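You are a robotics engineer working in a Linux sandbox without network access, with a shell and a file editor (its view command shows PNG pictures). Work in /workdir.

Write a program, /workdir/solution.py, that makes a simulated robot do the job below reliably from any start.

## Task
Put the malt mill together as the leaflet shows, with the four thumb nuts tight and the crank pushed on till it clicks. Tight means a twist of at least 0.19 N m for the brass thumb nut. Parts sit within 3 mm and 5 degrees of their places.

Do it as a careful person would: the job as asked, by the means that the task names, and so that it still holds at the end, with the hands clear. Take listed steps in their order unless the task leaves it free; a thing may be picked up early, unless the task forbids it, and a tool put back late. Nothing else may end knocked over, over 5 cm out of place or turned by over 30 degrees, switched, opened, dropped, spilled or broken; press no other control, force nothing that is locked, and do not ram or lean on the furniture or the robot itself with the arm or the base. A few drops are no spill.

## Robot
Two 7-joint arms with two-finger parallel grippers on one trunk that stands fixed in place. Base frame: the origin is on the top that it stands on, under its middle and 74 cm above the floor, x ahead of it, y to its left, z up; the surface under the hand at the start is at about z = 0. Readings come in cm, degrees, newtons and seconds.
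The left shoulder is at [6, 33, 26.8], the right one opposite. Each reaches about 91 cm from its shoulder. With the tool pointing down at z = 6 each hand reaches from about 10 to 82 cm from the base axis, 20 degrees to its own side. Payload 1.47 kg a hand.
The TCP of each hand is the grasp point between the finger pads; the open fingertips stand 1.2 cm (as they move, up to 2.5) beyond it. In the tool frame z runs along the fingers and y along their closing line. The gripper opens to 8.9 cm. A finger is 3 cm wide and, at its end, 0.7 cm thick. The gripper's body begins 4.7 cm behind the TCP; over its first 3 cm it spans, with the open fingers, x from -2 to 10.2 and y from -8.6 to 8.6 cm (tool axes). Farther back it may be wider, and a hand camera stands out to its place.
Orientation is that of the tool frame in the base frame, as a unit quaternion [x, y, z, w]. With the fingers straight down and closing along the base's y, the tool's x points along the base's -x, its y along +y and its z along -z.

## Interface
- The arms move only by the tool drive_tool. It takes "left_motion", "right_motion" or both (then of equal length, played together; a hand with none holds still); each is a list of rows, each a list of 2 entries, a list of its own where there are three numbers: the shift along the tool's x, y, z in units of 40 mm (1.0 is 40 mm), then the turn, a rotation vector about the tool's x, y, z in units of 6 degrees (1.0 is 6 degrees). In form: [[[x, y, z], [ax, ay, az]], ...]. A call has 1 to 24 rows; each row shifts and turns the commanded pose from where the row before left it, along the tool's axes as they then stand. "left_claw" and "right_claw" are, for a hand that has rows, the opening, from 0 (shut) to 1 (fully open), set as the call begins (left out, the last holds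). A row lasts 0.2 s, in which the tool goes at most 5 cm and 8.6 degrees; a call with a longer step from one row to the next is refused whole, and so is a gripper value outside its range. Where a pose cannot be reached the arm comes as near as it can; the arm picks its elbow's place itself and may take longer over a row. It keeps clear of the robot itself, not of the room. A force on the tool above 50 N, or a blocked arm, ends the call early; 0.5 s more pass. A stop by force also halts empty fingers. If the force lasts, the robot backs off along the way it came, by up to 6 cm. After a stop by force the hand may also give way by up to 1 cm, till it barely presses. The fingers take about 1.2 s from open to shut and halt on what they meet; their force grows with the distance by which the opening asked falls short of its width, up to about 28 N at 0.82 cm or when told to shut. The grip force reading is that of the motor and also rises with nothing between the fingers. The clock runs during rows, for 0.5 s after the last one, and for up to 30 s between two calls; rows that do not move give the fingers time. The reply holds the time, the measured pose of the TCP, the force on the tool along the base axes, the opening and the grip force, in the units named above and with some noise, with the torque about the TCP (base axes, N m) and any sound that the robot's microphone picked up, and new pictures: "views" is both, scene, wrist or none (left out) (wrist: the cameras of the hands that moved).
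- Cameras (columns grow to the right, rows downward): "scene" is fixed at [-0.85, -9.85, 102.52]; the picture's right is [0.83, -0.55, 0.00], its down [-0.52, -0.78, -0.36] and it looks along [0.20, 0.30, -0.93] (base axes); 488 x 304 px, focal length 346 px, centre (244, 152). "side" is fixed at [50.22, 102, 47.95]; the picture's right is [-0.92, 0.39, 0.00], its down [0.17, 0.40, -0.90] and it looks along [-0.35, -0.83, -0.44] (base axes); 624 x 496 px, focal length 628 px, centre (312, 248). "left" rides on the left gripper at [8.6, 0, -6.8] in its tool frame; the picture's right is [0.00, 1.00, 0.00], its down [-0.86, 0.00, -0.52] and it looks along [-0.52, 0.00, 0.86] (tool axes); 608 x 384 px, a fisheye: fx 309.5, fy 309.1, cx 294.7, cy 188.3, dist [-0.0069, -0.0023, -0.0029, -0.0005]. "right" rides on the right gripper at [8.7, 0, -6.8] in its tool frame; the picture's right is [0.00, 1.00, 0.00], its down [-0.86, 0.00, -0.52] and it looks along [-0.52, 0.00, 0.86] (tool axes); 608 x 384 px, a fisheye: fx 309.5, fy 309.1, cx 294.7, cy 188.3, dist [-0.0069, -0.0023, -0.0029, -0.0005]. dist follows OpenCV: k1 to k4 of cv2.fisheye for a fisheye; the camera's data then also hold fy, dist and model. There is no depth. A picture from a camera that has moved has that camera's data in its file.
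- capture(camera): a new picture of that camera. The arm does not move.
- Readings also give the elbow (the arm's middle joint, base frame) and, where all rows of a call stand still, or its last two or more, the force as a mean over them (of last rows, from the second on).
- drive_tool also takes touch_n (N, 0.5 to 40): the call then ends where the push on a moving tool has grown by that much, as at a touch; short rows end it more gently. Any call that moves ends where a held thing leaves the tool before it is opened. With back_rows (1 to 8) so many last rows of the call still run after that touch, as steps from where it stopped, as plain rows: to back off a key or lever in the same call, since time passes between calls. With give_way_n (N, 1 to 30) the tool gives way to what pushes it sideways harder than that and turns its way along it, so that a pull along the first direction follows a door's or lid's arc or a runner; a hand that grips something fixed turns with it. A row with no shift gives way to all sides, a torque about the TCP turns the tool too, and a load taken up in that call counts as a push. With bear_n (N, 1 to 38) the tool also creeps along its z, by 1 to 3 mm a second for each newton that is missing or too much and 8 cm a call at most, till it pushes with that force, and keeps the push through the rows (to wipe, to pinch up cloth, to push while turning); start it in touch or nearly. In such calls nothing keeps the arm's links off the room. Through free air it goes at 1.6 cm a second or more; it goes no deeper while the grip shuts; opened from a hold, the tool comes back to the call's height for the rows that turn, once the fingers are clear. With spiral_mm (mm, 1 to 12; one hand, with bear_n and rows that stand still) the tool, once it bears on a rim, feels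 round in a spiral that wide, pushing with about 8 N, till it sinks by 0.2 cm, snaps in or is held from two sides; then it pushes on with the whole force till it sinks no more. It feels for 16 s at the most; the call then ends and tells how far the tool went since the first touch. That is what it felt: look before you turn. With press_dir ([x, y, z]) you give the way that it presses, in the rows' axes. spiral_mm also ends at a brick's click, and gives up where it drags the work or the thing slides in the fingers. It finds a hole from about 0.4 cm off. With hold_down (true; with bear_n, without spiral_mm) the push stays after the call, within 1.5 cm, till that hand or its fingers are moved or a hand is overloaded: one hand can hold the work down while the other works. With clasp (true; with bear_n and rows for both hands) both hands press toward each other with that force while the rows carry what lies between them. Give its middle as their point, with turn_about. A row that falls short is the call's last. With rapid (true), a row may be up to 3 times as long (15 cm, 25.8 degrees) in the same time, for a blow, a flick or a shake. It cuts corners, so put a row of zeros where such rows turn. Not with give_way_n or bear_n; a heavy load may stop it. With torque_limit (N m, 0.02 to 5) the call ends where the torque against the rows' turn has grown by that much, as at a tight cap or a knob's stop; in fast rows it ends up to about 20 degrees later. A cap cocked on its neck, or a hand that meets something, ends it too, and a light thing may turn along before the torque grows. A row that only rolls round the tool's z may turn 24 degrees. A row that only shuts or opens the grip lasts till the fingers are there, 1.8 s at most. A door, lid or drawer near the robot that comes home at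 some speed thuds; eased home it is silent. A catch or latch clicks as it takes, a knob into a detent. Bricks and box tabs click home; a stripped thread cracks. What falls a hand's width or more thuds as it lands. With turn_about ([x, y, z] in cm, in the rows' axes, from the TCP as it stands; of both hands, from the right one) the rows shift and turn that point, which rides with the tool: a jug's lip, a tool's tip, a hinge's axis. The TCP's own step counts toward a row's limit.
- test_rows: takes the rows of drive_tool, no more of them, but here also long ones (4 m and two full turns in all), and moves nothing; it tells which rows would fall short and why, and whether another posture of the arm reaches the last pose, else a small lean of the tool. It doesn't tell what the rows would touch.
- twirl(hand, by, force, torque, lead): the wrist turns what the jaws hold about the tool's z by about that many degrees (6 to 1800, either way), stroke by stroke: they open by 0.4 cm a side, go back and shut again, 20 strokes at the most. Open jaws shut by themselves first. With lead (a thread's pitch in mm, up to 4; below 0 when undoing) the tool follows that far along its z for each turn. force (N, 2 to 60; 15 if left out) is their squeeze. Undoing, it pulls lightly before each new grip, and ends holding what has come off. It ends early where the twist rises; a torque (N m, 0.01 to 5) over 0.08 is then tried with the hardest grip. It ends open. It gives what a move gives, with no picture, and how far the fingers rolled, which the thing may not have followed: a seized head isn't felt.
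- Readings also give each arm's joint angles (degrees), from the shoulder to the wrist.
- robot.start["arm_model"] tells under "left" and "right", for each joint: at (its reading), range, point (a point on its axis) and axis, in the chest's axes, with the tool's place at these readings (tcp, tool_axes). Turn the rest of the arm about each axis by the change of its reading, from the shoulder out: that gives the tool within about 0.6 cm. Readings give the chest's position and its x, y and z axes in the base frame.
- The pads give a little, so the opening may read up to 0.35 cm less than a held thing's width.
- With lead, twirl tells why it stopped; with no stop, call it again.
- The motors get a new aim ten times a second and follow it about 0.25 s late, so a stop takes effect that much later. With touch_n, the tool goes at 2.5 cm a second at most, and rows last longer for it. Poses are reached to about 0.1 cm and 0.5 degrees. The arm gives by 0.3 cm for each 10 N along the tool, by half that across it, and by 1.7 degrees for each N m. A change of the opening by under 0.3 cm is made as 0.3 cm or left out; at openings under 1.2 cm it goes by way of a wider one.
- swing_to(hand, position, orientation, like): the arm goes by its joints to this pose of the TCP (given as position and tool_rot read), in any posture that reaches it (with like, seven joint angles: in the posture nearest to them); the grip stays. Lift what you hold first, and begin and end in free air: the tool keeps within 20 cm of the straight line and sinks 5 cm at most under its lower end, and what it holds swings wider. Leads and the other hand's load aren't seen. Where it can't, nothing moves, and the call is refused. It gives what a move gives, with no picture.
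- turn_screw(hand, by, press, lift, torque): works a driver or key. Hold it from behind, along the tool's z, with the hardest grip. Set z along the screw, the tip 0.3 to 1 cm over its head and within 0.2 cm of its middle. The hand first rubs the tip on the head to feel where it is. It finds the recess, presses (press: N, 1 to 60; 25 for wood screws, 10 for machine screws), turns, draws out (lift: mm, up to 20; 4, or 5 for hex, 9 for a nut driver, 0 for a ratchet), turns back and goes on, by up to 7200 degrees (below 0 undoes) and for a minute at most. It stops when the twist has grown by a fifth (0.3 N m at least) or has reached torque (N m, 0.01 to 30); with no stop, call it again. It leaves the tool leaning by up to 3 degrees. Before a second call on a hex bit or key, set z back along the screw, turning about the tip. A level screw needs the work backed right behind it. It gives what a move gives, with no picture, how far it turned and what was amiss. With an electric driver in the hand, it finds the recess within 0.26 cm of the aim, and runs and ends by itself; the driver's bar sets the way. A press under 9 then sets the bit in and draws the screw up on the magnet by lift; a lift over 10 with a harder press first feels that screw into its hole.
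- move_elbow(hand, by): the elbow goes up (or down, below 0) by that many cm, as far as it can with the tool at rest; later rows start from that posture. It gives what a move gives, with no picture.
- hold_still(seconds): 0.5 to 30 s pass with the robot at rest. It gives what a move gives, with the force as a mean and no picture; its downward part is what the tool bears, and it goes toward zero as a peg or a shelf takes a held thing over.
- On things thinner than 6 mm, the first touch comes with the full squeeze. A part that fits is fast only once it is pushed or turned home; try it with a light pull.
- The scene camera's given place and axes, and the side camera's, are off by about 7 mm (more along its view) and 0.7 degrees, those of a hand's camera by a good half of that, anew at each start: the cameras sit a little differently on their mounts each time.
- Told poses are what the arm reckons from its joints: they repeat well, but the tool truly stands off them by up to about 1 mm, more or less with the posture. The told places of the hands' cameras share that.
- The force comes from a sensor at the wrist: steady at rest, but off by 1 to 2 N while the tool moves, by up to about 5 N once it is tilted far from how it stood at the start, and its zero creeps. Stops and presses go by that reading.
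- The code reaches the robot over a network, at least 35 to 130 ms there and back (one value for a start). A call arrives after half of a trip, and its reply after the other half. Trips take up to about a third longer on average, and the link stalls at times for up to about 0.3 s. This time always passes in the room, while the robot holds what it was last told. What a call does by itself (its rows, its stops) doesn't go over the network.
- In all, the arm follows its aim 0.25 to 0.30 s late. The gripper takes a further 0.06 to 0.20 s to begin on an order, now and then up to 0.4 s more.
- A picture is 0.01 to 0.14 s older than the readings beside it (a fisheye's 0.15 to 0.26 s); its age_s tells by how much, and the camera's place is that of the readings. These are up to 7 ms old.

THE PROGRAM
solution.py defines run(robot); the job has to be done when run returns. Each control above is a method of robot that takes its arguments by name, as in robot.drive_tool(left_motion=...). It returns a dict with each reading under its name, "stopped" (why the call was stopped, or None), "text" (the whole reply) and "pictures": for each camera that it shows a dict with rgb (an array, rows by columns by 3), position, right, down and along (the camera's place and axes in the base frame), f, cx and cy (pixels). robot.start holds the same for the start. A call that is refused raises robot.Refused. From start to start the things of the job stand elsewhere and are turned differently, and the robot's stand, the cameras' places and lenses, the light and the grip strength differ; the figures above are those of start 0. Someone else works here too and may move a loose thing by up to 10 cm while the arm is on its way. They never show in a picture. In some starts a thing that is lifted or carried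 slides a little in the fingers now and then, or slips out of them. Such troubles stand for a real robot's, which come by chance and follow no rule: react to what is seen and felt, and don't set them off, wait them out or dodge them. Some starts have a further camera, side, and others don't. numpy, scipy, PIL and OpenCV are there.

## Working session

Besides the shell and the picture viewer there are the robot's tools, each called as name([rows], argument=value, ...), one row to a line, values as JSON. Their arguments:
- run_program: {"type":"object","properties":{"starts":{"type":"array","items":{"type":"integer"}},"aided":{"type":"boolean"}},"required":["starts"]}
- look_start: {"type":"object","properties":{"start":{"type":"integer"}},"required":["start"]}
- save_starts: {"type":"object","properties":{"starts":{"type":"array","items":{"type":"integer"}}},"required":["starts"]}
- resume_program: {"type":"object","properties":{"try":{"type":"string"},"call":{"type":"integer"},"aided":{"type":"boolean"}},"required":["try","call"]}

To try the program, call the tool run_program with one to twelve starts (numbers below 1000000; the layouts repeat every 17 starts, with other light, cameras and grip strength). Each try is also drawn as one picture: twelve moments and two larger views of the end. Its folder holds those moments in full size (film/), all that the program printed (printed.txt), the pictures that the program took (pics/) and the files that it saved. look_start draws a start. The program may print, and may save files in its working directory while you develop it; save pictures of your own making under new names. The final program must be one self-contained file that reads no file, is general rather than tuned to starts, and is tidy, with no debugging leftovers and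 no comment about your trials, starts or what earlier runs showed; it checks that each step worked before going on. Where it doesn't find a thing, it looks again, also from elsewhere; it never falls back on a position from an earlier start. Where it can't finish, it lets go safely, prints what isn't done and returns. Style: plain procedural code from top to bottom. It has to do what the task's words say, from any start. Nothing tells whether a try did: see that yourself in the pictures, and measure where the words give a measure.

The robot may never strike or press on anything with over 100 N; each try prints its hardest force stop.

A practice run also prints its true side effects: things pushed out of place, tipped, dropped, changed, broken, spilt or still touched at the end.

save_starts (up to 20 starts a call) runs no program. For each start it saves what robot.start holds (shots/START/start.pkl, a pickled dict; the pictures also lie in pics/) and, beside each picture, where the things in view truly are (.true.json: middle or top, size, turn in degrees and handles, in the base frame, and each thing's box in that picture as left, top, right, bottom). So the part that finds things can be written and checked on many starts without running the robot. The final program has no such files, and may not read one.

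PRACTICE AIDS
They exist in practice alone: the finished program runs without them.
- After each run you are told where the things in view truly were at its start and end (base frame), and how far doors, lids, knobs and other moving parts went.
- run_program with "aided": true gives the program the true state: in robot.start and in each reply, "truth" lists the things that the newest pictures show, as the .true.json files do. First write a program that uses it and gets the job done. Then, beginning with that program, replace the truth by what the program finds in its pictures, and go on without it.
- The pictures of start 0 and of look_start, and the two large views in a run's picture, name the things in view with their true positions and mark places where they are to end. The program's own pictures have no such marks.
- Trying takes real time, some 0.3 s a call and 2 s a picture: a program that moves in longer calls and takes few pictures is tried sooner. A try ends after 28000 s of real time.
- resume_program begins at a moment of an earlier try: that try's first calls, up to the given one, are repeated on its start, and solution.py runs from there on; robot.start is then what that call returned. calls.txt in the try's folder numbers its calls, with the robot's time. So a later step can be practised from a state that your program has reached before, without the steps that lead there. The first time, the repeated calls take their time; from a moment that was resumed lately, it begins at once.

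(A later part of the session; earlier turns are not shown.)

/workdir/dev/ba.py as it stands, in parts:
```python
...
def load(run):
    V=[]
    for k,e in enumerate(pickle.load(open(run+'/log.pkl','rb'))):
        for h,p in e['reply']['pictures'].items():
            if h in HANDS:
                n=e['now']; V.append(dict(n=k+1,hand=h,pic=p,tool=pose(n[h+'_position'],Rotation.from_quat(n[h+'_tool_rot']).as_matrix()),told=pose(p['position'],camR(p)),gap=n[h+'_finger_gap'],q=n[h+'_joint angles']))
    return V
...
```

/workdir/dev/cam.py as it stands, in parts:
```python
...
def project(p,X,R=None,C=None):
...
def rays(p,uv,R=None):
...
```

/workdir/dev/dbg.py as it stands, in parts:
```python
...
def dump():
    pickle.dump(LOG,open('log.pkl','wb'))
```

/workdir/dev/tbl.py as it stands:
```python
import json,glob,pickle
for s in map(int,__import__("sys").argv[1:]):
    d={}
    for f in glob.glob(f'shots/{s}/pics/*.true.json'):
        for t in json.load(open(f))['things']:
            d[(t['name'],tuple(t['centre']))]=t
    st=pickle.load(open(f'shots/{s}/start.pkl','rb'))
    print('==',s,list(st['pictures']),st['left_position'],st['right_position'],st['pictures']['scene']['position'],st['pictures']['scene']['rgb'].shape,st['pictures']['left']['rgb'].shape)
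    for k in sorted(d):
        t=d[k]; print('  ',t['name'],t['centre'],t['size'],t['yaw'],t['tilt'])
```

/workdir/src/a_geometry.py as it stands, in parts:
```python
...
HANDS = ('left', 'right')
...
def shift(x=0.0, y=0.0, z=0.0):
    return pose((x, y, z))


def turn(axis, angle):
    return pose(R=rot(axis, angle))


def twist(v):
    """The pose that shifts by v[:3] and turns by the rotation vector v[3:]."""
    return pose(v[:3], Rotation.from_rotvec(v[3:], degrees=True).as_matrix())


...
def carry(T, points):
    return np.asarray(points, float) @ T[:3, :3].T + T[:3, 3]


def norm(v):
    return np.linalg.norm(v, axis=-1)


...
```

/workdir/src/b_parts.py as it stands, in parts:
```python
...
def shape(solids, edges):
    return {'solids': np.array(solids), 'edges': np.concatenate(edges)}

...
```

```bash
cd /workdir; cat src/b_parts.py src/c_arm.py
```

```text
# ---------------------------------------------------------------- the parts

def shape(solids, edges):
    return {'solids': np.array(solids), 'edges': np.concatenate(edges)}

SHAPES = {
 'frame': shape([box(both(8.5), both(7.5), (0, 1.8))] + [box(both(0.6, x), both(6.2), (1.8, 8.2)) for x in (-6, 6)]
                + [rod((x, y, 8), (x, y, 14.6), 0.3) for x in (-6, 6) for y in (-5, 5)] + [rod((-6, y, 6.5), (6, y, 6.5), 0.3) for y in (-5, 5)], [box_edges(both(8.5), both(7.5), (0, 1.8))]),
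 'block': shape([box(both(0.8), both(6.2), (0, 2.2))], [box_edges(both(0.8), both(6.2), (0, 2.2))]),
 'bar': shape([box(both(0.8), both(6.2), (0, 2.8))], [box_edges(both(0.8), both(6.2), (0, 2.2))]),
 'nut': shape([rod((0, 0, 0), (0, 0, 1.7), 1.3)], [ring((0, 0, 1.7), 2, 1.3)]),
 'hopper': shape([box(both(8.5), both(6.4), (0, 10))], [ring((0, 0, 1.7), 2, 1.3)]),
 'cradle': shape([box(both(11), both(6), (0, 3.7))], [ring((0, 0, 1.7), 2, 1.3)]),
 'crank': shape([box(both(4.9), both(4.6), (0, 2.4))], [ring((0, 0, 1.7), 2, 1.3)]),
 'leaflet': shape([solid([[1, 0, 0, 21], [-1, 0, 0, 21], [0, 1, 0, 9.7], [0, 0, -1, 0], [0, -26.5, 19.3, 26.5 * 9.7]])], [ring((0, 0, 1.7), 2, 1.3)]),
}

ROOM = np.array([box((-99, 99), (-99, -52), (0, 200)), box((64, 99), (-99, 199), (0, 200)), box((-99, -9), (-99, -5), (0, 200)),
                 rod((0, 0, 0), (0, 0, 4.3), 4.8), rod((0, 0, 4), (0, 0, 8.5), 3.9), box((-11, 6.2), both(2.6), (8, 10.8)),
                 rod((0, 0, 10), (-27, -2, 108), 1.9)]
                + [rod((6, y, 0), (6, y, 1.1), 6.5) for y in (-33, 33)] + [box((-4.5, 2), both(2.5, y), (0, 6)) for y in (-33, 33)])


# ---------------------------------------------------------------- the arms

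SHOULDER = {'left': np.array([6, 33, 26.8]), 'right': np.array([6, -33, 26.8])}
JOINT_SIGN = {'left': np.array([-1.0, 1, -1, 1, -1, 1, -1]), 'right': np.ones(7)}
JOINT_OFFSET = np.array([[0, 0, 0], [0, 0, 0], [0, 0, 0], [5.25, 0, 29.3], [-7.75, 0, 34.25], [0, 0, 0], [-7.6, 0, 0]])
JOINT_LOW = np.array([-175.0, -116, -175, -3, -175, -95, -175])
JOINT_HIGH = np.array([175.0, 118, 175, 181, 175, 178, 175])
TOOL_LENGTH = 24.68
FULL_GAP = 8.88
PARK = {'left': np.array([-135.0, -10, 60, 105, 8, 85, 0]), 'right': np.array([15.0, -15, 0, 115, 0, 80, 0])}

# Balls that cover the right arm (the left one is its mirror image): link, x, y, z, radius.
ARM_BALLS = np.array(
    [[0, 0, 0, z, 4.9] for z in (-24, -20.5, -17, -13.5, -10, -6)]
    + [[0, 0, -0.5, 0, 5.4], [1, 0, 3.5, 0, 5.2], [1, 0, 7.5, 0, 5.5], [1, 0, 7.5, 5.5, 5.2], [1, 0, 7.5, 11, 5.4],
       [1, 0, 3.5, 11, 5], [1, 0, 0, 11, 5], [1, 0, 0, 16, 4.8], [2, 0.5, 0, 21, 4.8], [2, 3, 0, 26, 4.8],
       [2, 5.25, 0.5, 29.3, 5], [3, 0, -4, 0, 4.8], [3, 0, -7, 0, 5], [3, -4, -7, 4.5, 4.6], [3, -7.75, -7, 9, 5],
       [3, -7.75, -3, 9, 4.6], [3, -7.75, 0, 9, 4.8], [3, -7.75, 0, 14, 4.6], [3, -7.75, 0, 19, 4.4],
       [4, 0, -3, -12, 3.8], [4, 0, -6.5, -7, 3.5], [4, 0, -6, 0, 4.4], [5, 0, -2, 0, 4], [5, 0, 2.5, 0, 4.4],
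       [5, -4, 1, 0, 4.2], [5, -7.6, 0, -1, 4.6], [5, -7.6, 0, 3.5, 4.2]])
TRUNK = slice(0, 14)
WRIST = slice(25, None)


def forward(hand, q):
    """The origins and axes of the seven links and of the tool, for one posture or many."""
    q = np.asarray(q, float) * JOINT_SIGN[hand]
    R = np.broadcast_to(np.eye(3), q.shape[:-1] + (3, 3))
    p = np.broadcast_to(SHOULDER[hand], q.shape[:-1] + (3,))
    origins, axes = [], []
    for joint in range(7):
        p = p + R @ JOINT_OFFSET[joint]
        R = R @ rot(2 - joint % 2, q[..., joint])
        origins.append(p)
        axes.append(R)
    return np.stack(origins + [p + R[..., 2] * TOOL_LENGTH], -2), np.stack(axes + [R @ rot(2, 180)], -3)


def tool_at(hand, q):
    origins, axes = forward(hand, q)
    return pose(origins[7], axes[7])


def joint_room(q):
    return np.minimum(q - JOINT_LOW, JOINT_HIGH - q).min(-1)


def inverse(hand, T):
    """Postures that reach a tool pose, in closed form for a sweep of wrist rolls."""
    q7 = np.arange(-165.0, 166, 2)
    R6 = T[:3, :3] @ rot(2, 180 - q7)
    wrist = T[:3, 3] - R6 @ (JOINT_OFFSET[6] + (0, 0, TOOL_LENGTH)) - SHOULDER[hand]
    upper, fore = JOINT_OFFSET[3], JOINT_OFFSET[4]
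    cosine = (norm(wrist) ** 2 - upper @ upper - fore @ fore) / (2 * norm(upper) * norm(fore))
    q4 = np.degrees(np.arctan2(upper[0], upper[2]) - np.arctan2(fore[0], fore[2]) + np.arccos(cosine.clip(-1, 1)))
    in_4, in_6 = rot(1, -q4) @ upper + fore, np.einsum('nji,nj->ni', R6, wrist)
    sine = -in_6[:, 1] / in_4[:, 0]
    real = (abs(cosine) < 0.97) & (abs(sine) < 1)
    q7, R6, q4, in_4, in_6, sine = [np.concatenate([v[real]] * 2) for v in (q7, R6, q4, in_4, in_6, sine)]
    q5 = np.arcsin(sine)
    q5[real.sum():] = np.pi - q5[real.sum():]
    q6 = np.degrees(np.arctan2(in_4[:, 0] * np.cos(q5), in_4[:, 2]) - np.arctan2(in_6[:, 0], in_6[:, 2]))
    q5 = np.degrees(q5)
    R3 = R6 @ rot(1, -q6) @ rot(2, -q5) @ rot(1, -q4)
    shoulder = np.degrees([np.arctan2(R3[:, 1, 2], R3[:, 0, 2]), np.arccos(R3[:, 2, 2].clip(-1, 1)),
                           np.arctan2(R3[:, 2, 1], -R3[:, 2, 0])])
    Q = np.stack([*shoulder, q4, q5, q6, q7], -1)
    Q = wrap(np.concatenate([Q, Q * (1, -1, 1, 1, 1, 1, 1) + (180, 0, 180, 0, 0, 0, 0)]) * JOINT_SIGN[hand])
    return Q[joint_room(Q) > 6]


def follow(hand, q, goal):
    """The postures that the arm passes through on a straight move, or None if it cannot make it."""
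    start = tool_at(hand, q)
    length, angle = apart(start, goal)
    count = int(max(length, angle / 4)) + 1
    path = [np.array(q, float)]
    for share in np.arange(1, count + 1) / count:
        aim, q = between(start, goal, share), path[-1]
        for _ in range(2):
            origins, axes = forward(hand, q)
            spin = axes[np.arange(7), :, 2 - np.arange(7) % 2] * JOINT_SIGN[hand][:, None]
            J = np.c_[np.cross(spin, origins[7] - origins[:7]) / 100, spin].T
            error = np.r_[(aim[:3, 3] - origins[7]) / 100, Rotation.from_matrix(aim[:3, :3] @ axes[7].T).as_rotvec()]
            q = q + np.degrees(J.T @ np.linalg.solve(J @ J.T + 1e-5 * np.eye(6), error))
        if joint_room(q) < min(3, joint_room(path[0])) or abs(q - path[-1]).max() > 12:
            return None
        path.append(q)
    return np.array(path) if apart(tool_at(hand, path[-1]), goal)[0] < 0.2 else None


def fingertip(gap):
    """How far the fingertips stand beyond the TCP."""
    return np.sqrt(5.5 ** 2 - (gap / 2 - 0.9) ** 2) - 3.0


def gripper_balls(gap):
    """Balls (x, y, z, radius) that cover the gripper, in the tool frame."""
    g, tip = gap / 2, fingertip(gap)
    finger = ([[x, g + 0.35, tip - 0.35, 0.35] for x in (-1.2, -0.4, 0.4, 1.2)]
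              + [[x, g + 0.62, tip - back, 0.62] for x in (-0.9, 0, 0.9) for back in (1.6, 2.6, 3.6)]
              + [[x, g + 0.9, tip - 4.7, 1.0] for x in (-0.6, 0.6)]
              + [[0, g + 2.5, tip - 5.9, 0.9], [0, g + 3.9, tip - 7.1, 0.9]])
    flank = [[-1.1, 4.2, -5.8, 1.2], [1.9, 4.2, -5.8, 1.2], [0.3, 2.8, -7.3, 2.8], [0.3, 2.8, -10, 3], [0, 1.8, -13, 3.7],
             [-4.3, 1.2, -10.2, 2.3], [0, 3.9, -16.5, 1.3]]
    side = np.array(finger + flank)
    return np.concatenate([side, side * (1, -1, 1, 1),
                           [[0.3, 0, -7.3, 2.8], [0, 0, -17, 4.0], [8.9, 0, -8.4, 2.1], [5.5, 0, -11.2, 1.2]]])


def robot_balls(hand, Q, tool_balls):
    """The centres (posture, ball, xyz) and the radii of the balls of an arm and its tool."""
    origins, axes = forward(hand, np.atleast_2d(Q))
    link = np.r_[ARM_BALLS[:, 0].astype(int), np.full(len(tool_balls), 7)]
    balls = np.concatenate([ARM_BALLS[:, 1:] * (1, JOINT_SIGN[hand][0], 1, 1), tool_balls])
    return origins[:, link] + np.einsum('nbij,bj->nbi', axes[:, link], balls[:, :3]), balls[:, 3]


def ball_gap(a, radii_a, b, radii_b):
    """The least gap between two sets of balls, for each posture."""
    square = (a * a).sum(-1)[..., None] + (b * b).sum(-1)[..., None, :] - 2 * a @ np.swapaxes(b, -1, -2)
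    return (np.sqrt(np.maximum(square, 0)) - radii_a[:, None] - radii_b).min((-1, -2))
```

```bash
cd /workdir; cat src/d_motion.py; cat dev/mk.sh dev/dbg.py dev/x1.py dev/ba.py dev/cam.py
```

```text
# ---------------------------------------------------------------- readings and free space

def call(job, control, **arguments):
    """Use one of the robot's controls and keep its readings."""
    reply = getattr(job['robot'], control)(**arguments)
    if 'left_position' in reply:
        job['now'] = reply
    return reply


def tool(job, hand):
    now = job['now']
    return pose(now[hand + '_position'], Rotation.from_quat(now[hand + '_tool_rot']).as_matrix())


def joints(job, hand):
    return np.array(job['now'][hand + '_joint angles'])


def gap_of(job, hand):
    return job['now'][hand + '_finger_gap']


def force_on(job, hand):
    return np.array(job['now'][hand + '_contact_force'])


def solids_of(part):
    return moved(part['pose'], SHAPES[part['kind']]['solids'])


def obstacles(job, but=()):
    """The solids of the room and of all parts that are not in a hand."""
    return np.concatenate([job['room']] + [solids_of(part) for part in job['parts']
                                           if not part.get('hand') and not any(part is other for other in but)])


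def held_by(job, hand):
    return next((part for part in job['parts'] if part.get('hand') == hand), None)


def load_balls(kind, in_hand):
    balls = SHAPES[kind]['balls']
    return np.c_[carry(in_hand, balls[:, :3]), balls[:, 3]]


def tool_balls(job, hand):
    """The balls of a gripper as it stands and of what it holds."""
    balls, part = gripper_balls(gap_of(job, hand)), held_by(job, hand)
    return np.concatenate([balls, load_balls(part['kind'], part['in hand'])]) if part else balls


def room_around(solids, centres, radii):
    """The least distance of balls from the solids and the table, for each posture."""
    distance = np.minimum(distance_to(solids, centres).min(-1), centres[..., 2] + 0.3)
    return (distance - radii).min(-1)


def arm_room(job, hand, Q, balls, other_q=None):
    """How far an arm's links keep from the room, and the arm with its tool from the robot."""
    other = OTHER[hand]
    centres, radii = robot_balls(hand, Q, balls)
    others, other_radii = robot_balls(other, joints(job, other) if other_q is None else other_q, tool_balls(job, other))
    links = slice(6, len(ARM_BALLS))
    return np.min([room_around(obstacles(job), centres[:, links], radii[links]),
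                   ball_gap(centres[:, 6:], radii[6:], others, other_radii) - 0.5,
                   ball_gap(centres[:, WRIST], radii[WRIST], centres[:, TRUNK], radii[TRUNK])], 0)


def awkwardness(hand, Q):
    """A cost that prefers a high elbow, a straight wrist and joints far from their limits."""
    origins, _ = forward(hand, Q)
    return (0.5 * (56 - origins[:, 3, 2]) + 0.03 * abs(wrap(Q[:, 4], 180)) + 0.1 * np.maximum(abs(Q[:, 4]) - 90, 0)
            + 0.4 * np.maximum(25 - joint_room(Q), 0) + 0.3 * np.maximum(50 - Q[:, 3], 0) + 0.2 * np.maximum(15 - abs(Q[:, 5]), 0))


def best_posture(job, hand, poses, balls, other_q=None, need=1.0):
    """The posture at the first pose from which the arm passes best through the others, and its cost."""
    Q = inverse(hand, poses[0])
    if not len(Q):
        return None, np.inf
    room = arm_room(job, hand, Q, balls, other_q)
    cost = awkwardness(hand, Q) + 0.015 * abs(Q - joints(job, hand)).sum(1) + 2 * np.maximum(4 - room, 0)
    cost[room < need] = np.inf
    for _ in range(6):
        k = np.argmin(cost)
        if np.isinf(cost[k]):
            break
        path = Q[k][None]
        for goal in poses[1:]:
            leg = follow(hand, path[-1], goal)
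            if leg is None:
                break
            path = np.concatenate([path, leg[1:]])
        else:
            least = arm_room(job, hand, path, balls, other_q).min()
            if least >= need:
                return Q[k], cost[k] + awkwardness(hand, path[-1:])[0] + 2 * max(4 - least, 0)
        cost[abs(Q - Q[k]).max(1) < 25] = np.inf
    return None, np.inf


# ---------------------------------------------------------------- moving

def find_path(job, hand, goal):
    """Postures between which the arm can swing to the goal without touching anything."""
    start, balls, solids = joints(job, hand), tool_balls(job, hand), obstacles(job)
    ends = np.array([start, goal])

    def rooms(Q):
        centres, radii = robot_balls(hand, Q, balls)
        return np.array([room_around(solids, centres[:, len(ARM_BALLS):], radii[len(ARM_BALLS):]), arm_room(job, hand, Q, balls)])

    at_ends = rooms(ends)
    at_ends = at_ends - 0.25 * abs(at_ends) - 0.05

    def free(a, b):
        Q = np.linspace(a, b, int(abs(b - a).max() / 2) + 2)
        need = (at_ends[:, None] + 0.05 * norm(Q[:, None] - ends)).min(-1).clip(None, [[3.0], [2.0]])
        return all((rooms(Q[some]) >= need[:, some]).all() for some in (slice(1, None, 6), slice(None)))

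    if free(start, goal):
        return [goal]
    for rise in (6, 12, 20):
        lifted = [follow(hand, q, shift(z=rise) @ tool_at(hand, q)) for q in ends]
        a, b = [q if path is None else path[-1] for q, path in zip(ends, lifted)]
        for path in ([start, a, goal], [start, b, goal], [start, a, b, goal]):
            if all(free(*leg) for leg in zip(path, path[1:])):
                return path[1:]
    trees, random = [[[start]], [[goal]]], np.random.default_rng(0)
    for attempt in range(1500):
        sample = start + (goal - start) * random.random(7) + random.normal(0, 15 + attempt / 15, 7)
        if joint_room(sample) < 10 or tool_at(hand, sample)[2, 2] > -0.4:
            continue
        grown = []
        for tree in trees:
            branch = min(tree, key=lambda path: norm(path[-1] - sample))
            for q in (sample, branch[-1] + 25 * unit(sample - branch[-1])):
                if joint_room(q) > 5 and free(branch[-1], q):
                    tree.append(branch + [q])
                    grown += [tree[-1]] if q is sample else []
                    break
        if len(grown) == 2:
            rest, path = grown[0] + grown[1][-2::-1], []
            while len(rest) > 1:
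                rest = rest[next(k for k in range(len(rest) - 1, 0, -1) if k == 1 or free(rest[0], rest[k])):]
                path.append(rest[0])
            return path
    raise Stuck(f'no free way for the {hand} arm')


def swing(job, hand, goal):
    """Go straight through joint space, in pieces in which the tool keeps near a straight line."""
    start = joints(job, hand)
    track = forward(hand, np.linspace(start, goal, 12))[0][:, 7]
    bulge = norm(track - np.linspace(track[0], track[-1], 12)).max()
    if bulge > 12 or track[:, 2].min() < track[[0, -1], 2].min() - 3:
        return swing(job, hand, (start + goal) / 2) and swing(job, hand, goal)
    T = tool_at(hand, goal)
    try:
        reply = call(job, 'swing_to', hand=hand, position=T[:3, 3].tolist(),
                     orientation=Rotation.from_matrix(T[:3, :3]).as_quat().tolist(), like=goal.tolist())
    except job['robot'].Refused as refusal:
        raise Stuck(f'the {hand} arm cannot swing there: {refusal}')
    job['aim'][hand] = tool(job, hand) if reply['stopped'] else T
    return not reply['stopped']


def travel(job, hand, goal):
    for q in find_path(job, hand, goal):
        if not swing(job, hand, q):
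            raise Stuck(f"the {hand} arm was stopped on its way: {job['now']['stopped']}")


def drive(job, hand, rows, **options):
    """Play rows of (shift in cm, turn in degrees) and keep track of the commanded pose."""
    reply = call(job, 'drive_tool', **{hand + '_motion': [[(v[:3] / 4).tolist(), (v[3:] / 6).tolist()] for v in rows]}, **options)
    for v in rows:
        job['aim'][hand] = job['aim'][hand] @ twist(v)
    if reply['stopped']:
        job['aim'][hand] = tool(job, hand)
    return reply


def glide(job, hand, goal, step=2.0, **options):
    """Move the tool along a straight line; tells whether it got there without being stopped."""
    start = job['aim'][hand]
    length, angle = apart(start, goal)
    count = int(max(length / step, angle / 6)) + 1
    poses = [between(start, goal, k / count) for k in range(count + 1)]
    rows = [untwist(inv(a) @ b) for a, b in zip(poses, poses[1:])]
    return not any(drive(job, hand, rows[k:k + 24], **options)['stopped'] for k in range(0, count, 24))


def set_gap(job, hand, gap):
    drive(job, hand, [np.zeros(6)], **{hand + '_claw': float(np.clip(gap / FULL_GAP, 0, 1))})
    return gap_of(job, hand)


def park(job, hand):
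    if abs(joints(job, hand) - PARK[hand]).max() > 12:
        travel(job, hand, PARK[hand])


def go_to(job, hand, T):
    """Bring the tool to a pose in free air."""
    balls = tool_balls(job, hand)
    if room_around(obstacles(job), carry(T, balls[:, :3]), balls[:, 3]) < 0.5:
        raise Stuck('no room for the hand there')
    q, _ = best_posture(job, hand, [T], balls)
    if q is None:
        raise Stuck(f'out of reach of the {hand} arm')
    travel(job, hand, q)


#!/bin/bash
# mk.sh extra.py... -> solution.py = src/*.py + extras
cd /workdir; cat src/*.py "$@" > solution.py; python3 -c "import ast;ast.parse(open('solution.py').read())"
import pickle, time, sys, traceback
np.set_printoptions(precision=2, suppress=True, linewidth=160)
LOG=[]
_call=call
def call(job, control, **a):
    r=_call(job, control, **a)
    LOG.append(dict(control=control,args=a,reply=r,now=job['now']))
    if r.get('stopped'): print('   #%d STOP'%len(LOG),r['stopped'][:150])
    for l in r['text'].split('\n'):
        if not l.startswith(('left_','right_','t:','chest','taken','left joints','right joints','stopped')) and control!='capture': print('   #%d text:'%len(LOG),l[:400])
    return r
def truth_parts(start):
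    out=[]
    for t in start['truth']:
        for key,kind,dy in (('frame','frame',0),('block','block',0),('bearing bar','bar',0),('nut','nut',0),('hopper','hopper',0),('idler','cradle',-90),('crank','crank',0),('leaflet','leaflet',0)):
            if key in t['name']:
                T=shift(*t['centre'][:2])@turn(2,t['yaw']+dy)
                if kind=='cradle': T=shift(-3.5)@T
                out.append(dict(kind=kind,pose=T))
    return out
def dump():
    pickle.dump(LOG,open('log.pkl','wb'))
CAM=shift(8.65,0,-6.8)@turn(1,-31.1)@turn(2,90)
def view(job,h,target,az,tilt,dist,side=0):
    T=shift(*target)@turn(2,az)@turn(1,tilt)@turn(0,side)@DOWN
    T=T@shift(*-carry(CAM,(0,-0.15*dist,dist)))
    try: go_to(job,h,T)
    except Stuck as e: print('skip',h,target,az,tilt,e); return
    call(job,'hold_still',seconds=0.5); call(job,'capture',camera=h); print(len(LOG),h,target,az,tilt,dist,joints(job,h),job['now']['t'])
def run(robot):
    job=dict(robot=robot,now=robot.start,aim={},room=np.concatenate([ROOM,[box((10,99),(64,199),(0,10.5))]]),parts=truth_parts(robot.start))
    try:
        park(job,'left')
        F=(33.3,16.6,6)
        for az,tilt,d in((0,10,30),(45,0,26),(94,0,26),(140,10,26),(184,20,28),(-86,0,26),(-40,-10,26),(94,-35,26),(4,-30,26),(184,-10,34)): view(job,'right',F,az,tilt,d)
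        for az,tilt,d in((0,10,20),(80,0,22),(170,10,20),(-100,10,22),(-10,-25,18)): view(job,'right',(25.5,-11,2),az,tilt,d)
        for az,tilt,d in((-25,20,15),(65,0,16),(155,10,15),(-115,10,15),(-30,-25,16)): view(job,'right',(41.3,-3.8,1),az,tilt,d)
        for az,tilt,d in((0,10,14),(100,10,14),(150,-40,13),(90,-50,14)): view(job,'right',(17,7.4,1),az,tilt,d)
        park(job,'right')
        for az,tilt,d in((0,10,30),(-45,0,26),(-86,0,26),(-140,10,26),(184,20,28),(94,0,26),(-86,-35,26)): view(job,'left',F,az,tilt,d)
        for az,tilt,d in((0,20,16),(180,10,16),(-90,10,17),(90,10,18),(0,-20,18),(-90,-35,19)): view(job,'left',(36,36,1),az,tilt,d)
        for az,tilt,d in((120,15,16),(180,10,16),(-150,10,17),(120,-30,17),(-90,10,18)): view(job,'left',(21,39,1),az,tilt,d)
        for az,tilt,d in((32,15,26),(122,15,26),(212,15,26),(-58,15,26),(32,-35,24),(75,-30,24),(122,-35,24),(-10,-25,24)): view(job,'left',(40.4,54.5,4),az,tilt,d)
        park(job,'left')
    finally: dump()
import sys,pickle; sys.path.insert(0,'dev')
from cam import *
exec(open('src/a_geometry.py').read())
from scipy.optimize import least_squares
np.set_printoptions(precision=3,suppress=True,linewidth=150)
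CAM=shift(8.65,0,-6.8)@turn(1,-31.1)@turn(2,90)
def load(run):
    V=[]
    for k,e in enumerate(pickle.load(open(run+'/log.pkl','rb'))):
        for h,p in e['reply']['pictures'].items():
            if h in HANDS:
                n=e['now']; V.append(dict(n=k+1,hand=h,pic=p,tool=pose(n[h+'_position'],Rotation.from_quat(n[h+'_tool_rot']).as_matrix()),told=pose(p['position'],camR(p)),gap=n[h+'_finger_gap'],q=n[h+'_joint angles']))
    return V
if __name__=='__main__':
    V=load('runs/007_start0')
    ims=[]
    for i,v in enumerate(V):
        im=cv2.resize(v['pic']['rgb'][::-1,::-1,::-1],None,fx=0.45,fy=0.45,interpolation=cv2.INTER_AREA); im=(255*(im/255.)**0.7).astype(np.uint8)
        cv2.putText(im,str(i)+v['hand'][0],(3,165),0,0.6,(0,255,255),2); ims.append(im)
    while len(ims)%7: ims.append(ims[0]*0)
    cv2.imwrite('v/a.png',np.vstack([np.hstack(ims[i:i+7]) for i in range(0,len(ims),7)]))
import numpy as np, cv2, pickle
def camR(p): return np.array([p['right'],p['down'],p['along']],float).T
def project(p,X,R=None,C=None):
    if R is None: R=camR(p); C=np.array(p['position'])
    Y=(X-C)@R
    if p.get('model')=='fisheye':
        r=np.hypot(Y[...,0],Y[...,1])+1e-12; th=np.arctan2(r,Y[...,2]); k=p['dist']; t2=th*th
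        d=th*(1+t2*(k[0]+t2*(k[1]+t2*(k[2]+t2*k[3]))))/r
        d=np.where(th>1.3,1e3,d)
        return np.stack([p['cx']+p['f']*d*Y[...,0],p['cy']+p['fy']*d*Y[...,1]],-1)
    z=np.where(Y[...,2]>1e-3,Y[...,2],1e-3)
    return np.stack([p['cx']+p['f']*Y[...,0]/z,p['cy']+p['f']*Y[...,1]/z],-1)
def rays(p,uv,R=None):
    if R is None: R=camR(p)
    uv=np.asarray(uv,float)
    x=(uv[...,0]-p['cx'])/p['f']; y=(uv[...,1]-p['cy'])/p.get('fy',p['f'])
    if p.get('model')=='fisheye':
        d=np.hypot(x,y)+1e-12; th=d.copy(); k=p['dist']
        for _ in range(6):
            t2=th*th; th=d/(1+t2*(k[0]+t2*(k[1]+t2*(k[2]+t2*k[3]))))
        v=np.stack([np.sin(th)*x/d,np.sin(th)*y/d,np.cos(th)],-1)
    else:
        v=np.stack([x,y,np.ones_like(x)],-1); v/=np.linalg.norm(v,axis=-1,keepdims=True)
    return v@R.T
def topview(p,x0,x1,y0,y1,s,z=0):
    xs=np.arange(x1,x0,-1/s); ys=np.arange(y1,y0,-1/s)
    X=np.stack(list(np.meshgrid(xs,ys,indexing='ij'))+[np.full((len(xs),len(ys)),z)],-1)
    uv=project(p,X).astype(np.float32)
    return cv2.remap(p['rgb'][...,::-1],uv[...,0],uv[...,1],cv2.INTER_LINEAR)
```

```bash
cd /workdir; python3 dev/ba.py; python3 dev/tbl.py 0; cat dev/up.py dev/mont.py
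```

```text
== 0 ['scene', 'right', 'left', 'side'] [41.49, 44.45, 31.84] [46.26, 1.04, 29.14] [ -0.85  -9.85 102.52] (304, 488, 3) (384, 608, 3)
   black bearing bar [36.1, 38.5, 1.4] [1.6, 12.4, 2.8] -100.0 0
   black bearing bar [36.3, 33.8, 1.4] [1.6, 12.4, 2.8] 90.0 0
   brass thumb nut [5.8, 10.8, 0.9] [2.6, 2.5, 1.7] -66.0 0
   brass thumb nut [5.9, -7.8, 0.9] [2.6, 2.5, 1.7] 116.0 0
   brass thumb nut [10.0, 16.8, 0.9] [2.6, 2.5, 1.7] -28.0 0
   brass thumb nut [17.0, 7.4, 0.9] [2.6, 2.5, 1.7] 160.0 0
   bronze bearing block [17.9, 45.5, 1.1] [1.6, 12.4, 2.2] 85.0 0
   bronze bearing block [20.6, 33.4, 1.1] [1.6, 12.4, 2.2] -56.0 0
   grain hopper [40.4, 54.5, 5.0] [17.0, 12.8, 10.0] 32.0 0
   long drive roller [21.9, -10.5, 2.2] [3.0, 3.0, 20.0] 169.0 90
   mill frame [33.3, 16.6, 7.3] [17.0, 15.0, 14.6] 94.0 0
   mill leaflet [59.1, 22.0, 13.3] [42.0, 19.3, 26.5] -90.0 0
   red banded airlock [42.2, 68.5, 5.5] [3.4, 3.4, 9.4] 90.0 0
   red handled crank [41.3, -3.8, 1.2] [9.8, 2.4, 9.2] -25.0 90
   roller cradle [25.5, -10.0, 1.1] [13.2, 12.0, 2.3] -101.0 0
   short idler roller [29.0, -10.7, 2.2] [3.0, 3.0, 17.6] 169.0 90
import sys,cv2
# up.py in out scale [x0 y0 x1 y1] [rot]
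a=sys.argv
im=cv2.imread(a[1]); s=float(a[3])
if len(a)>=8:
    x0,y0,x1,y1=map(int,a[4:8]); im=im[y0:y1,x0:x1]
im=cv2.resize(im,None,fx=s,fy=s,interpolation=cv2.INTER_CUBIC)
if a[-1]=='rot': im=im[::-1,::-1]
cv2.imwrite(a[2],im)
import sys,cv2,numpy as np
out=sys.argv[1]; n=int(sys.argv[2]); s=float(sys.argv[3])
ims=[]
for f in sys.argv[4:]:
    im=cv2.imread(f); im=cv2.resize(im,None,fx=s,fy=s,interpolation=cv2.INTER_CUBIC if s>1 else cv2.INTER_AREA)
    cv2.putText(im,f[-28:],(3,14),0,0.45,(0,255,255),1); ims.append(im)
h=max(i.shape[0] for i in ims); w=max(i.shape[1] for i in ims)
R=(len(ims)+n-1)//n
M=np.zeros((R*h,n*w,3),np.uint8)
for k,i in enumerate(ims): M[k//n*h:k//n*h+i.shape[0],k%n*w:k%n*w+i.shape[1]]=i
cv2.imwrite(out,M)
```

View /workdir/v/a.png

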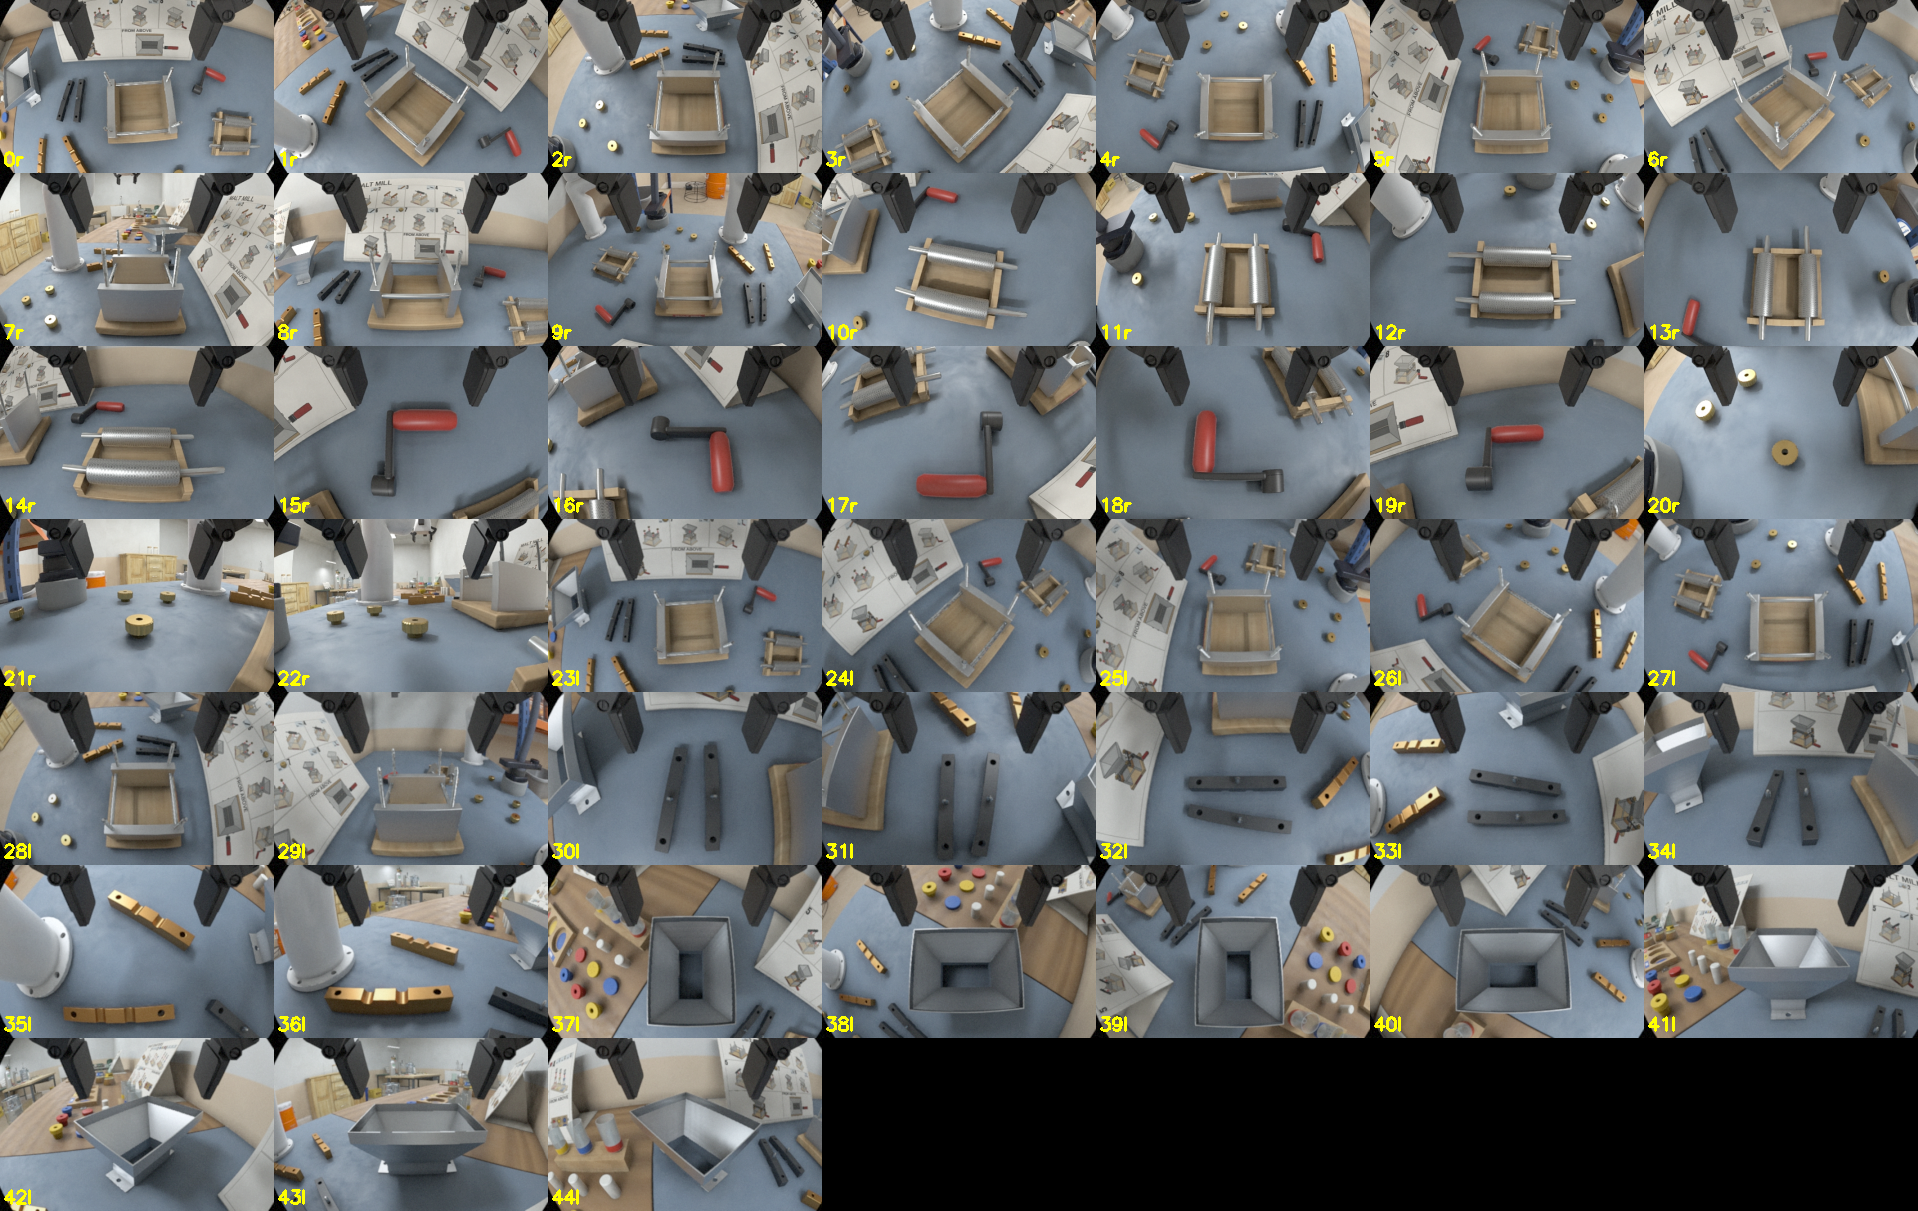

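View /workdir/start0/pics/000_side.png

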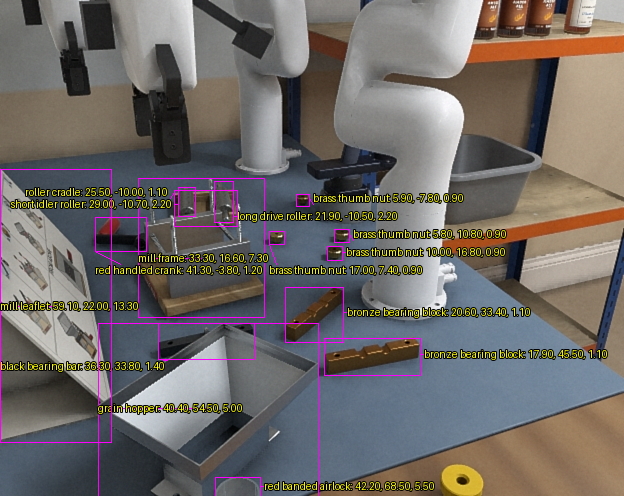

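```bash
cd /workdir; cat > dev/ba2.py <<'EOF'
import sys; sys.path.insert(0,'dev')
from ba import *
from scipy.sparse import lil_matrix
V=load('runs/007_start0')
sift=cv2.SIFT_create(contrastThreshold=0.015)
for v in V:
    g=cv2.cvtColor(v['pic']['rgb'],cv2.COLOR_RGB2GRAY); g=(255*(g/255.)**0.7).astype(np.uint8)
    m=np.full(g.shape,255,np.uint8); m[235:,110:240]=0; m[235:,360:500]=0
    k,d=sift.detectAndCompute(g,m); d=np.sqrt(d/d.sum(1,keepdims=True))
    v['uv']=np.array([p.pt for p in k])-0.25; v['d']=d.astype(np.float32); v['ray']=rays(v['pic'],v['uv'],np.eye(3)); v['size']=np.array([p.size for p in k])
bf=cv2.BFMatcher()
M=[]
for i,j in itertools.combinations(range(len(V)),2):
    a,b=V[i],V[j]
    if norm(a['told'][:3,3]-b['told'][:3,3])>45: continue
    mm=[m for m,n in bf.knnMatch(a['d'],b['d'],2) if m.distance<0.7*n.distance]
    for m in mm:
        if a['size'][m.queryIdx]<9: M.append((i,m.queryIdx,j,m.trainIdx))
M=np.array(M); print(len(M))
ra=np.array([V[i]['ray'][k] for i,k,_,_ in M]); rb=np.array([V[j]['ray'][k] for _,_,j,k in M])
def cams(x):
    out=[]
    for i,v in enumerate(V):
        h=HANDS.index(v['hand']); T=v['told']@twist(x[6*h:6*h+6])
        if len(x)>12: T=T@twist(x[12+6*i:18+6*i])
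        out.append(T)
    return np.array(out)
def res(x,sel,full=False):
    C=cams(x); A=C[M[sel,0]]; B=C[M[sel,2]]
    a=np.einsum('nij,nj->ni',A[:,:3,:3],ra[sel]); b=np.einsum('nij,nj->ni',B[:,:3,:3],rb[sel]); t=B[:,:3,3]-A[:,:3,3]
    e=(np.cross(a,b)*t).sum(1)/np.sqrt(norm(np.cross(t,a))**2+norm(np.cross(t,b))**2)*309
    if full: return e
    pr=x[12:].reshape(-1,6)/np.array([0.04]*3+[0.06]*3)*0.3 if len(x)>12 else np.zeros(0)
    return np.r_[e,pr.ravel()]
x=np.zeros(12)
for th in (12,5,2):
    sel=abs(res(x,slice(None),True))<th
    x=least_squares(res,x,args=(sel,),loss='cauchy',f_scale=th/4).x
    print(th,sel.sum(),x,np.median(abs(res(x,sel,True))))
x0=x.copy()
x=np.r_[x,np.zeros(6*len(V))]
for th in (2,1.2):
    sel=abs(res(x,slice(None),True))<th
    x=least_squares(res,x,args=(sel,),loss='soft_l1',f_scale=0.4,max_nfev=12).x
    print(th,sel.sum(),x[:12],np.median(abs(res(x,sel,True))))
print(x[12:].reshape(-1,6).std(0))
pickle.dump(dict(C=cams(x),C0=cams(x0),x=x),open('dev/ba007.pkl','wb'))
EOF
time python3 dev/ba2.py
```

```text
14556
12 7433 [ 0.336 -0.083  0.366 -0.179  0.244  0.115 -0.015 -0.072 -0.258  0.166  0.115 -0.276] 0.377565236390577
5 6718 [ 0.356 -0.108  0.38  -0.224  0.223  0.113 -0.001 -0.068 -0.264  0.177  0.099 -0.285] 0.31898024124458746
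2 6311 [ 0.361 -0.117  0.379 -0.243  0.216  0.112  0.002 -0.061 -0.26   0.18   0.094 -0.287] 0.289834840279243
2 6311 [ 0.379 -0.071  0.341 -0.193  0.173  0.173  0.02  -0.037 -0.283  0.198  0.065 -0.276] 0.20142801738169916
1.2 6084 [ 0.374 -0.063  0.336 -0.183  0.179  0.164  0.024 -0.036 -0.28   0.197  0.057 -0.263] 0.19183753435275422
[0.035 0.038 0.036 0.068 0.06  0.061]
real	0m18.992s
user	0m27.786s
sys	0m0.948s
```

```bash
cd /workdir; cat > dev/meas.py <<'EOF'
import sys; sys.path.insert(0,'dev')
from ba import *
V=load('runs/007_start0'); B=pickle.load(open('dev/ba007.pkl','rb'))
for v,C in zip(V,B['C']): v['cam']=C
def rect(i,T,us,vs,s,gamma=0.7,grid=True):
    """plane z=0 of pose T; u=x right, v=y up"""
    v=V[i]; u=np.arange(us[0],us[1],1/s); w=np.arange(vs[1],vs[0],-1/s)
    X=np.stack(list(np.meshgrid(u,w))+[np.zeros((len(w),len(u)))],-1)
    uv=project(v['pic'],carry(T,X),v['cam'][:3,:3],v['cam'][:3,3]).astype(np.float32)
    im=cv2.remap(v['pic']['rgb'][...,::-1],uv[...,0],uv[...,1],cv2.INTER_CUBIC)
    im=(255*(im/255.)**gamma).astype(np.uint8).copy()
    if grid:
        for a in range(int(np.ceil(us[0])),int(us[1])+1):
            px=int(round((a-us[0])*s)); cv2.putText(im,str(a),(px-6,12),0,0.38,(0,255,255),1)
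            for b in range(int(np.ceil(vs[0])),int(vs[1])+1):
                py=int(round((vs[1]-b)*s)); cv2.circle(im,(px,py),1,(0,0,255) if a and b else (0,255,0),-1)
        for b in range(int(np.ceil(vs[0])),int(vs[1])+1): cv2.putText(im,str(b),(1,int(round((vs[1]-b)*s))+4),0,0.38,(0,255,255),1)
    cv2.putText(im,'v%d'%i,(im.shape[1]-40,im.shape[0]-5),0,0.5,(0,255,0),1)
    return im
def sheet(ims,n,name='v/a.png'):
    h=max(i.shape[0] for i in ims); w=max(i.shape[1] for i in ims); R=(len(ims)+n-1)//n
    M=np.zeros((R*h,n*w,3),np.uint8)
    for k,i in enumerate(ims): M[k//n*h:k//n*h+i.shape[0],k%n*w:k%n*w+i.shape[1]]=i
    cv2.imwrite(name,M)
FR=shift(33.3,16.6)@turn(2,94)
EOF
cat > dev/m1.py <<'EOF'
from meas import *
ims=[rect(i,FR@shift(z=8.0),(-10,10),(-9,9),32) for i in (0,2,4,5)]
ims+=[rect(7,FR@shift(x=-6.6)@turn(2,90)@turn(0,90),(-10,10),(-1,17),32),rect(8,FR@shift(y=5)@turn(0,90),(-10,10),(-1,17),32)]
sheet(ims,3)
EOF
python3 dev/m1.py
```

```text
(no output)
```

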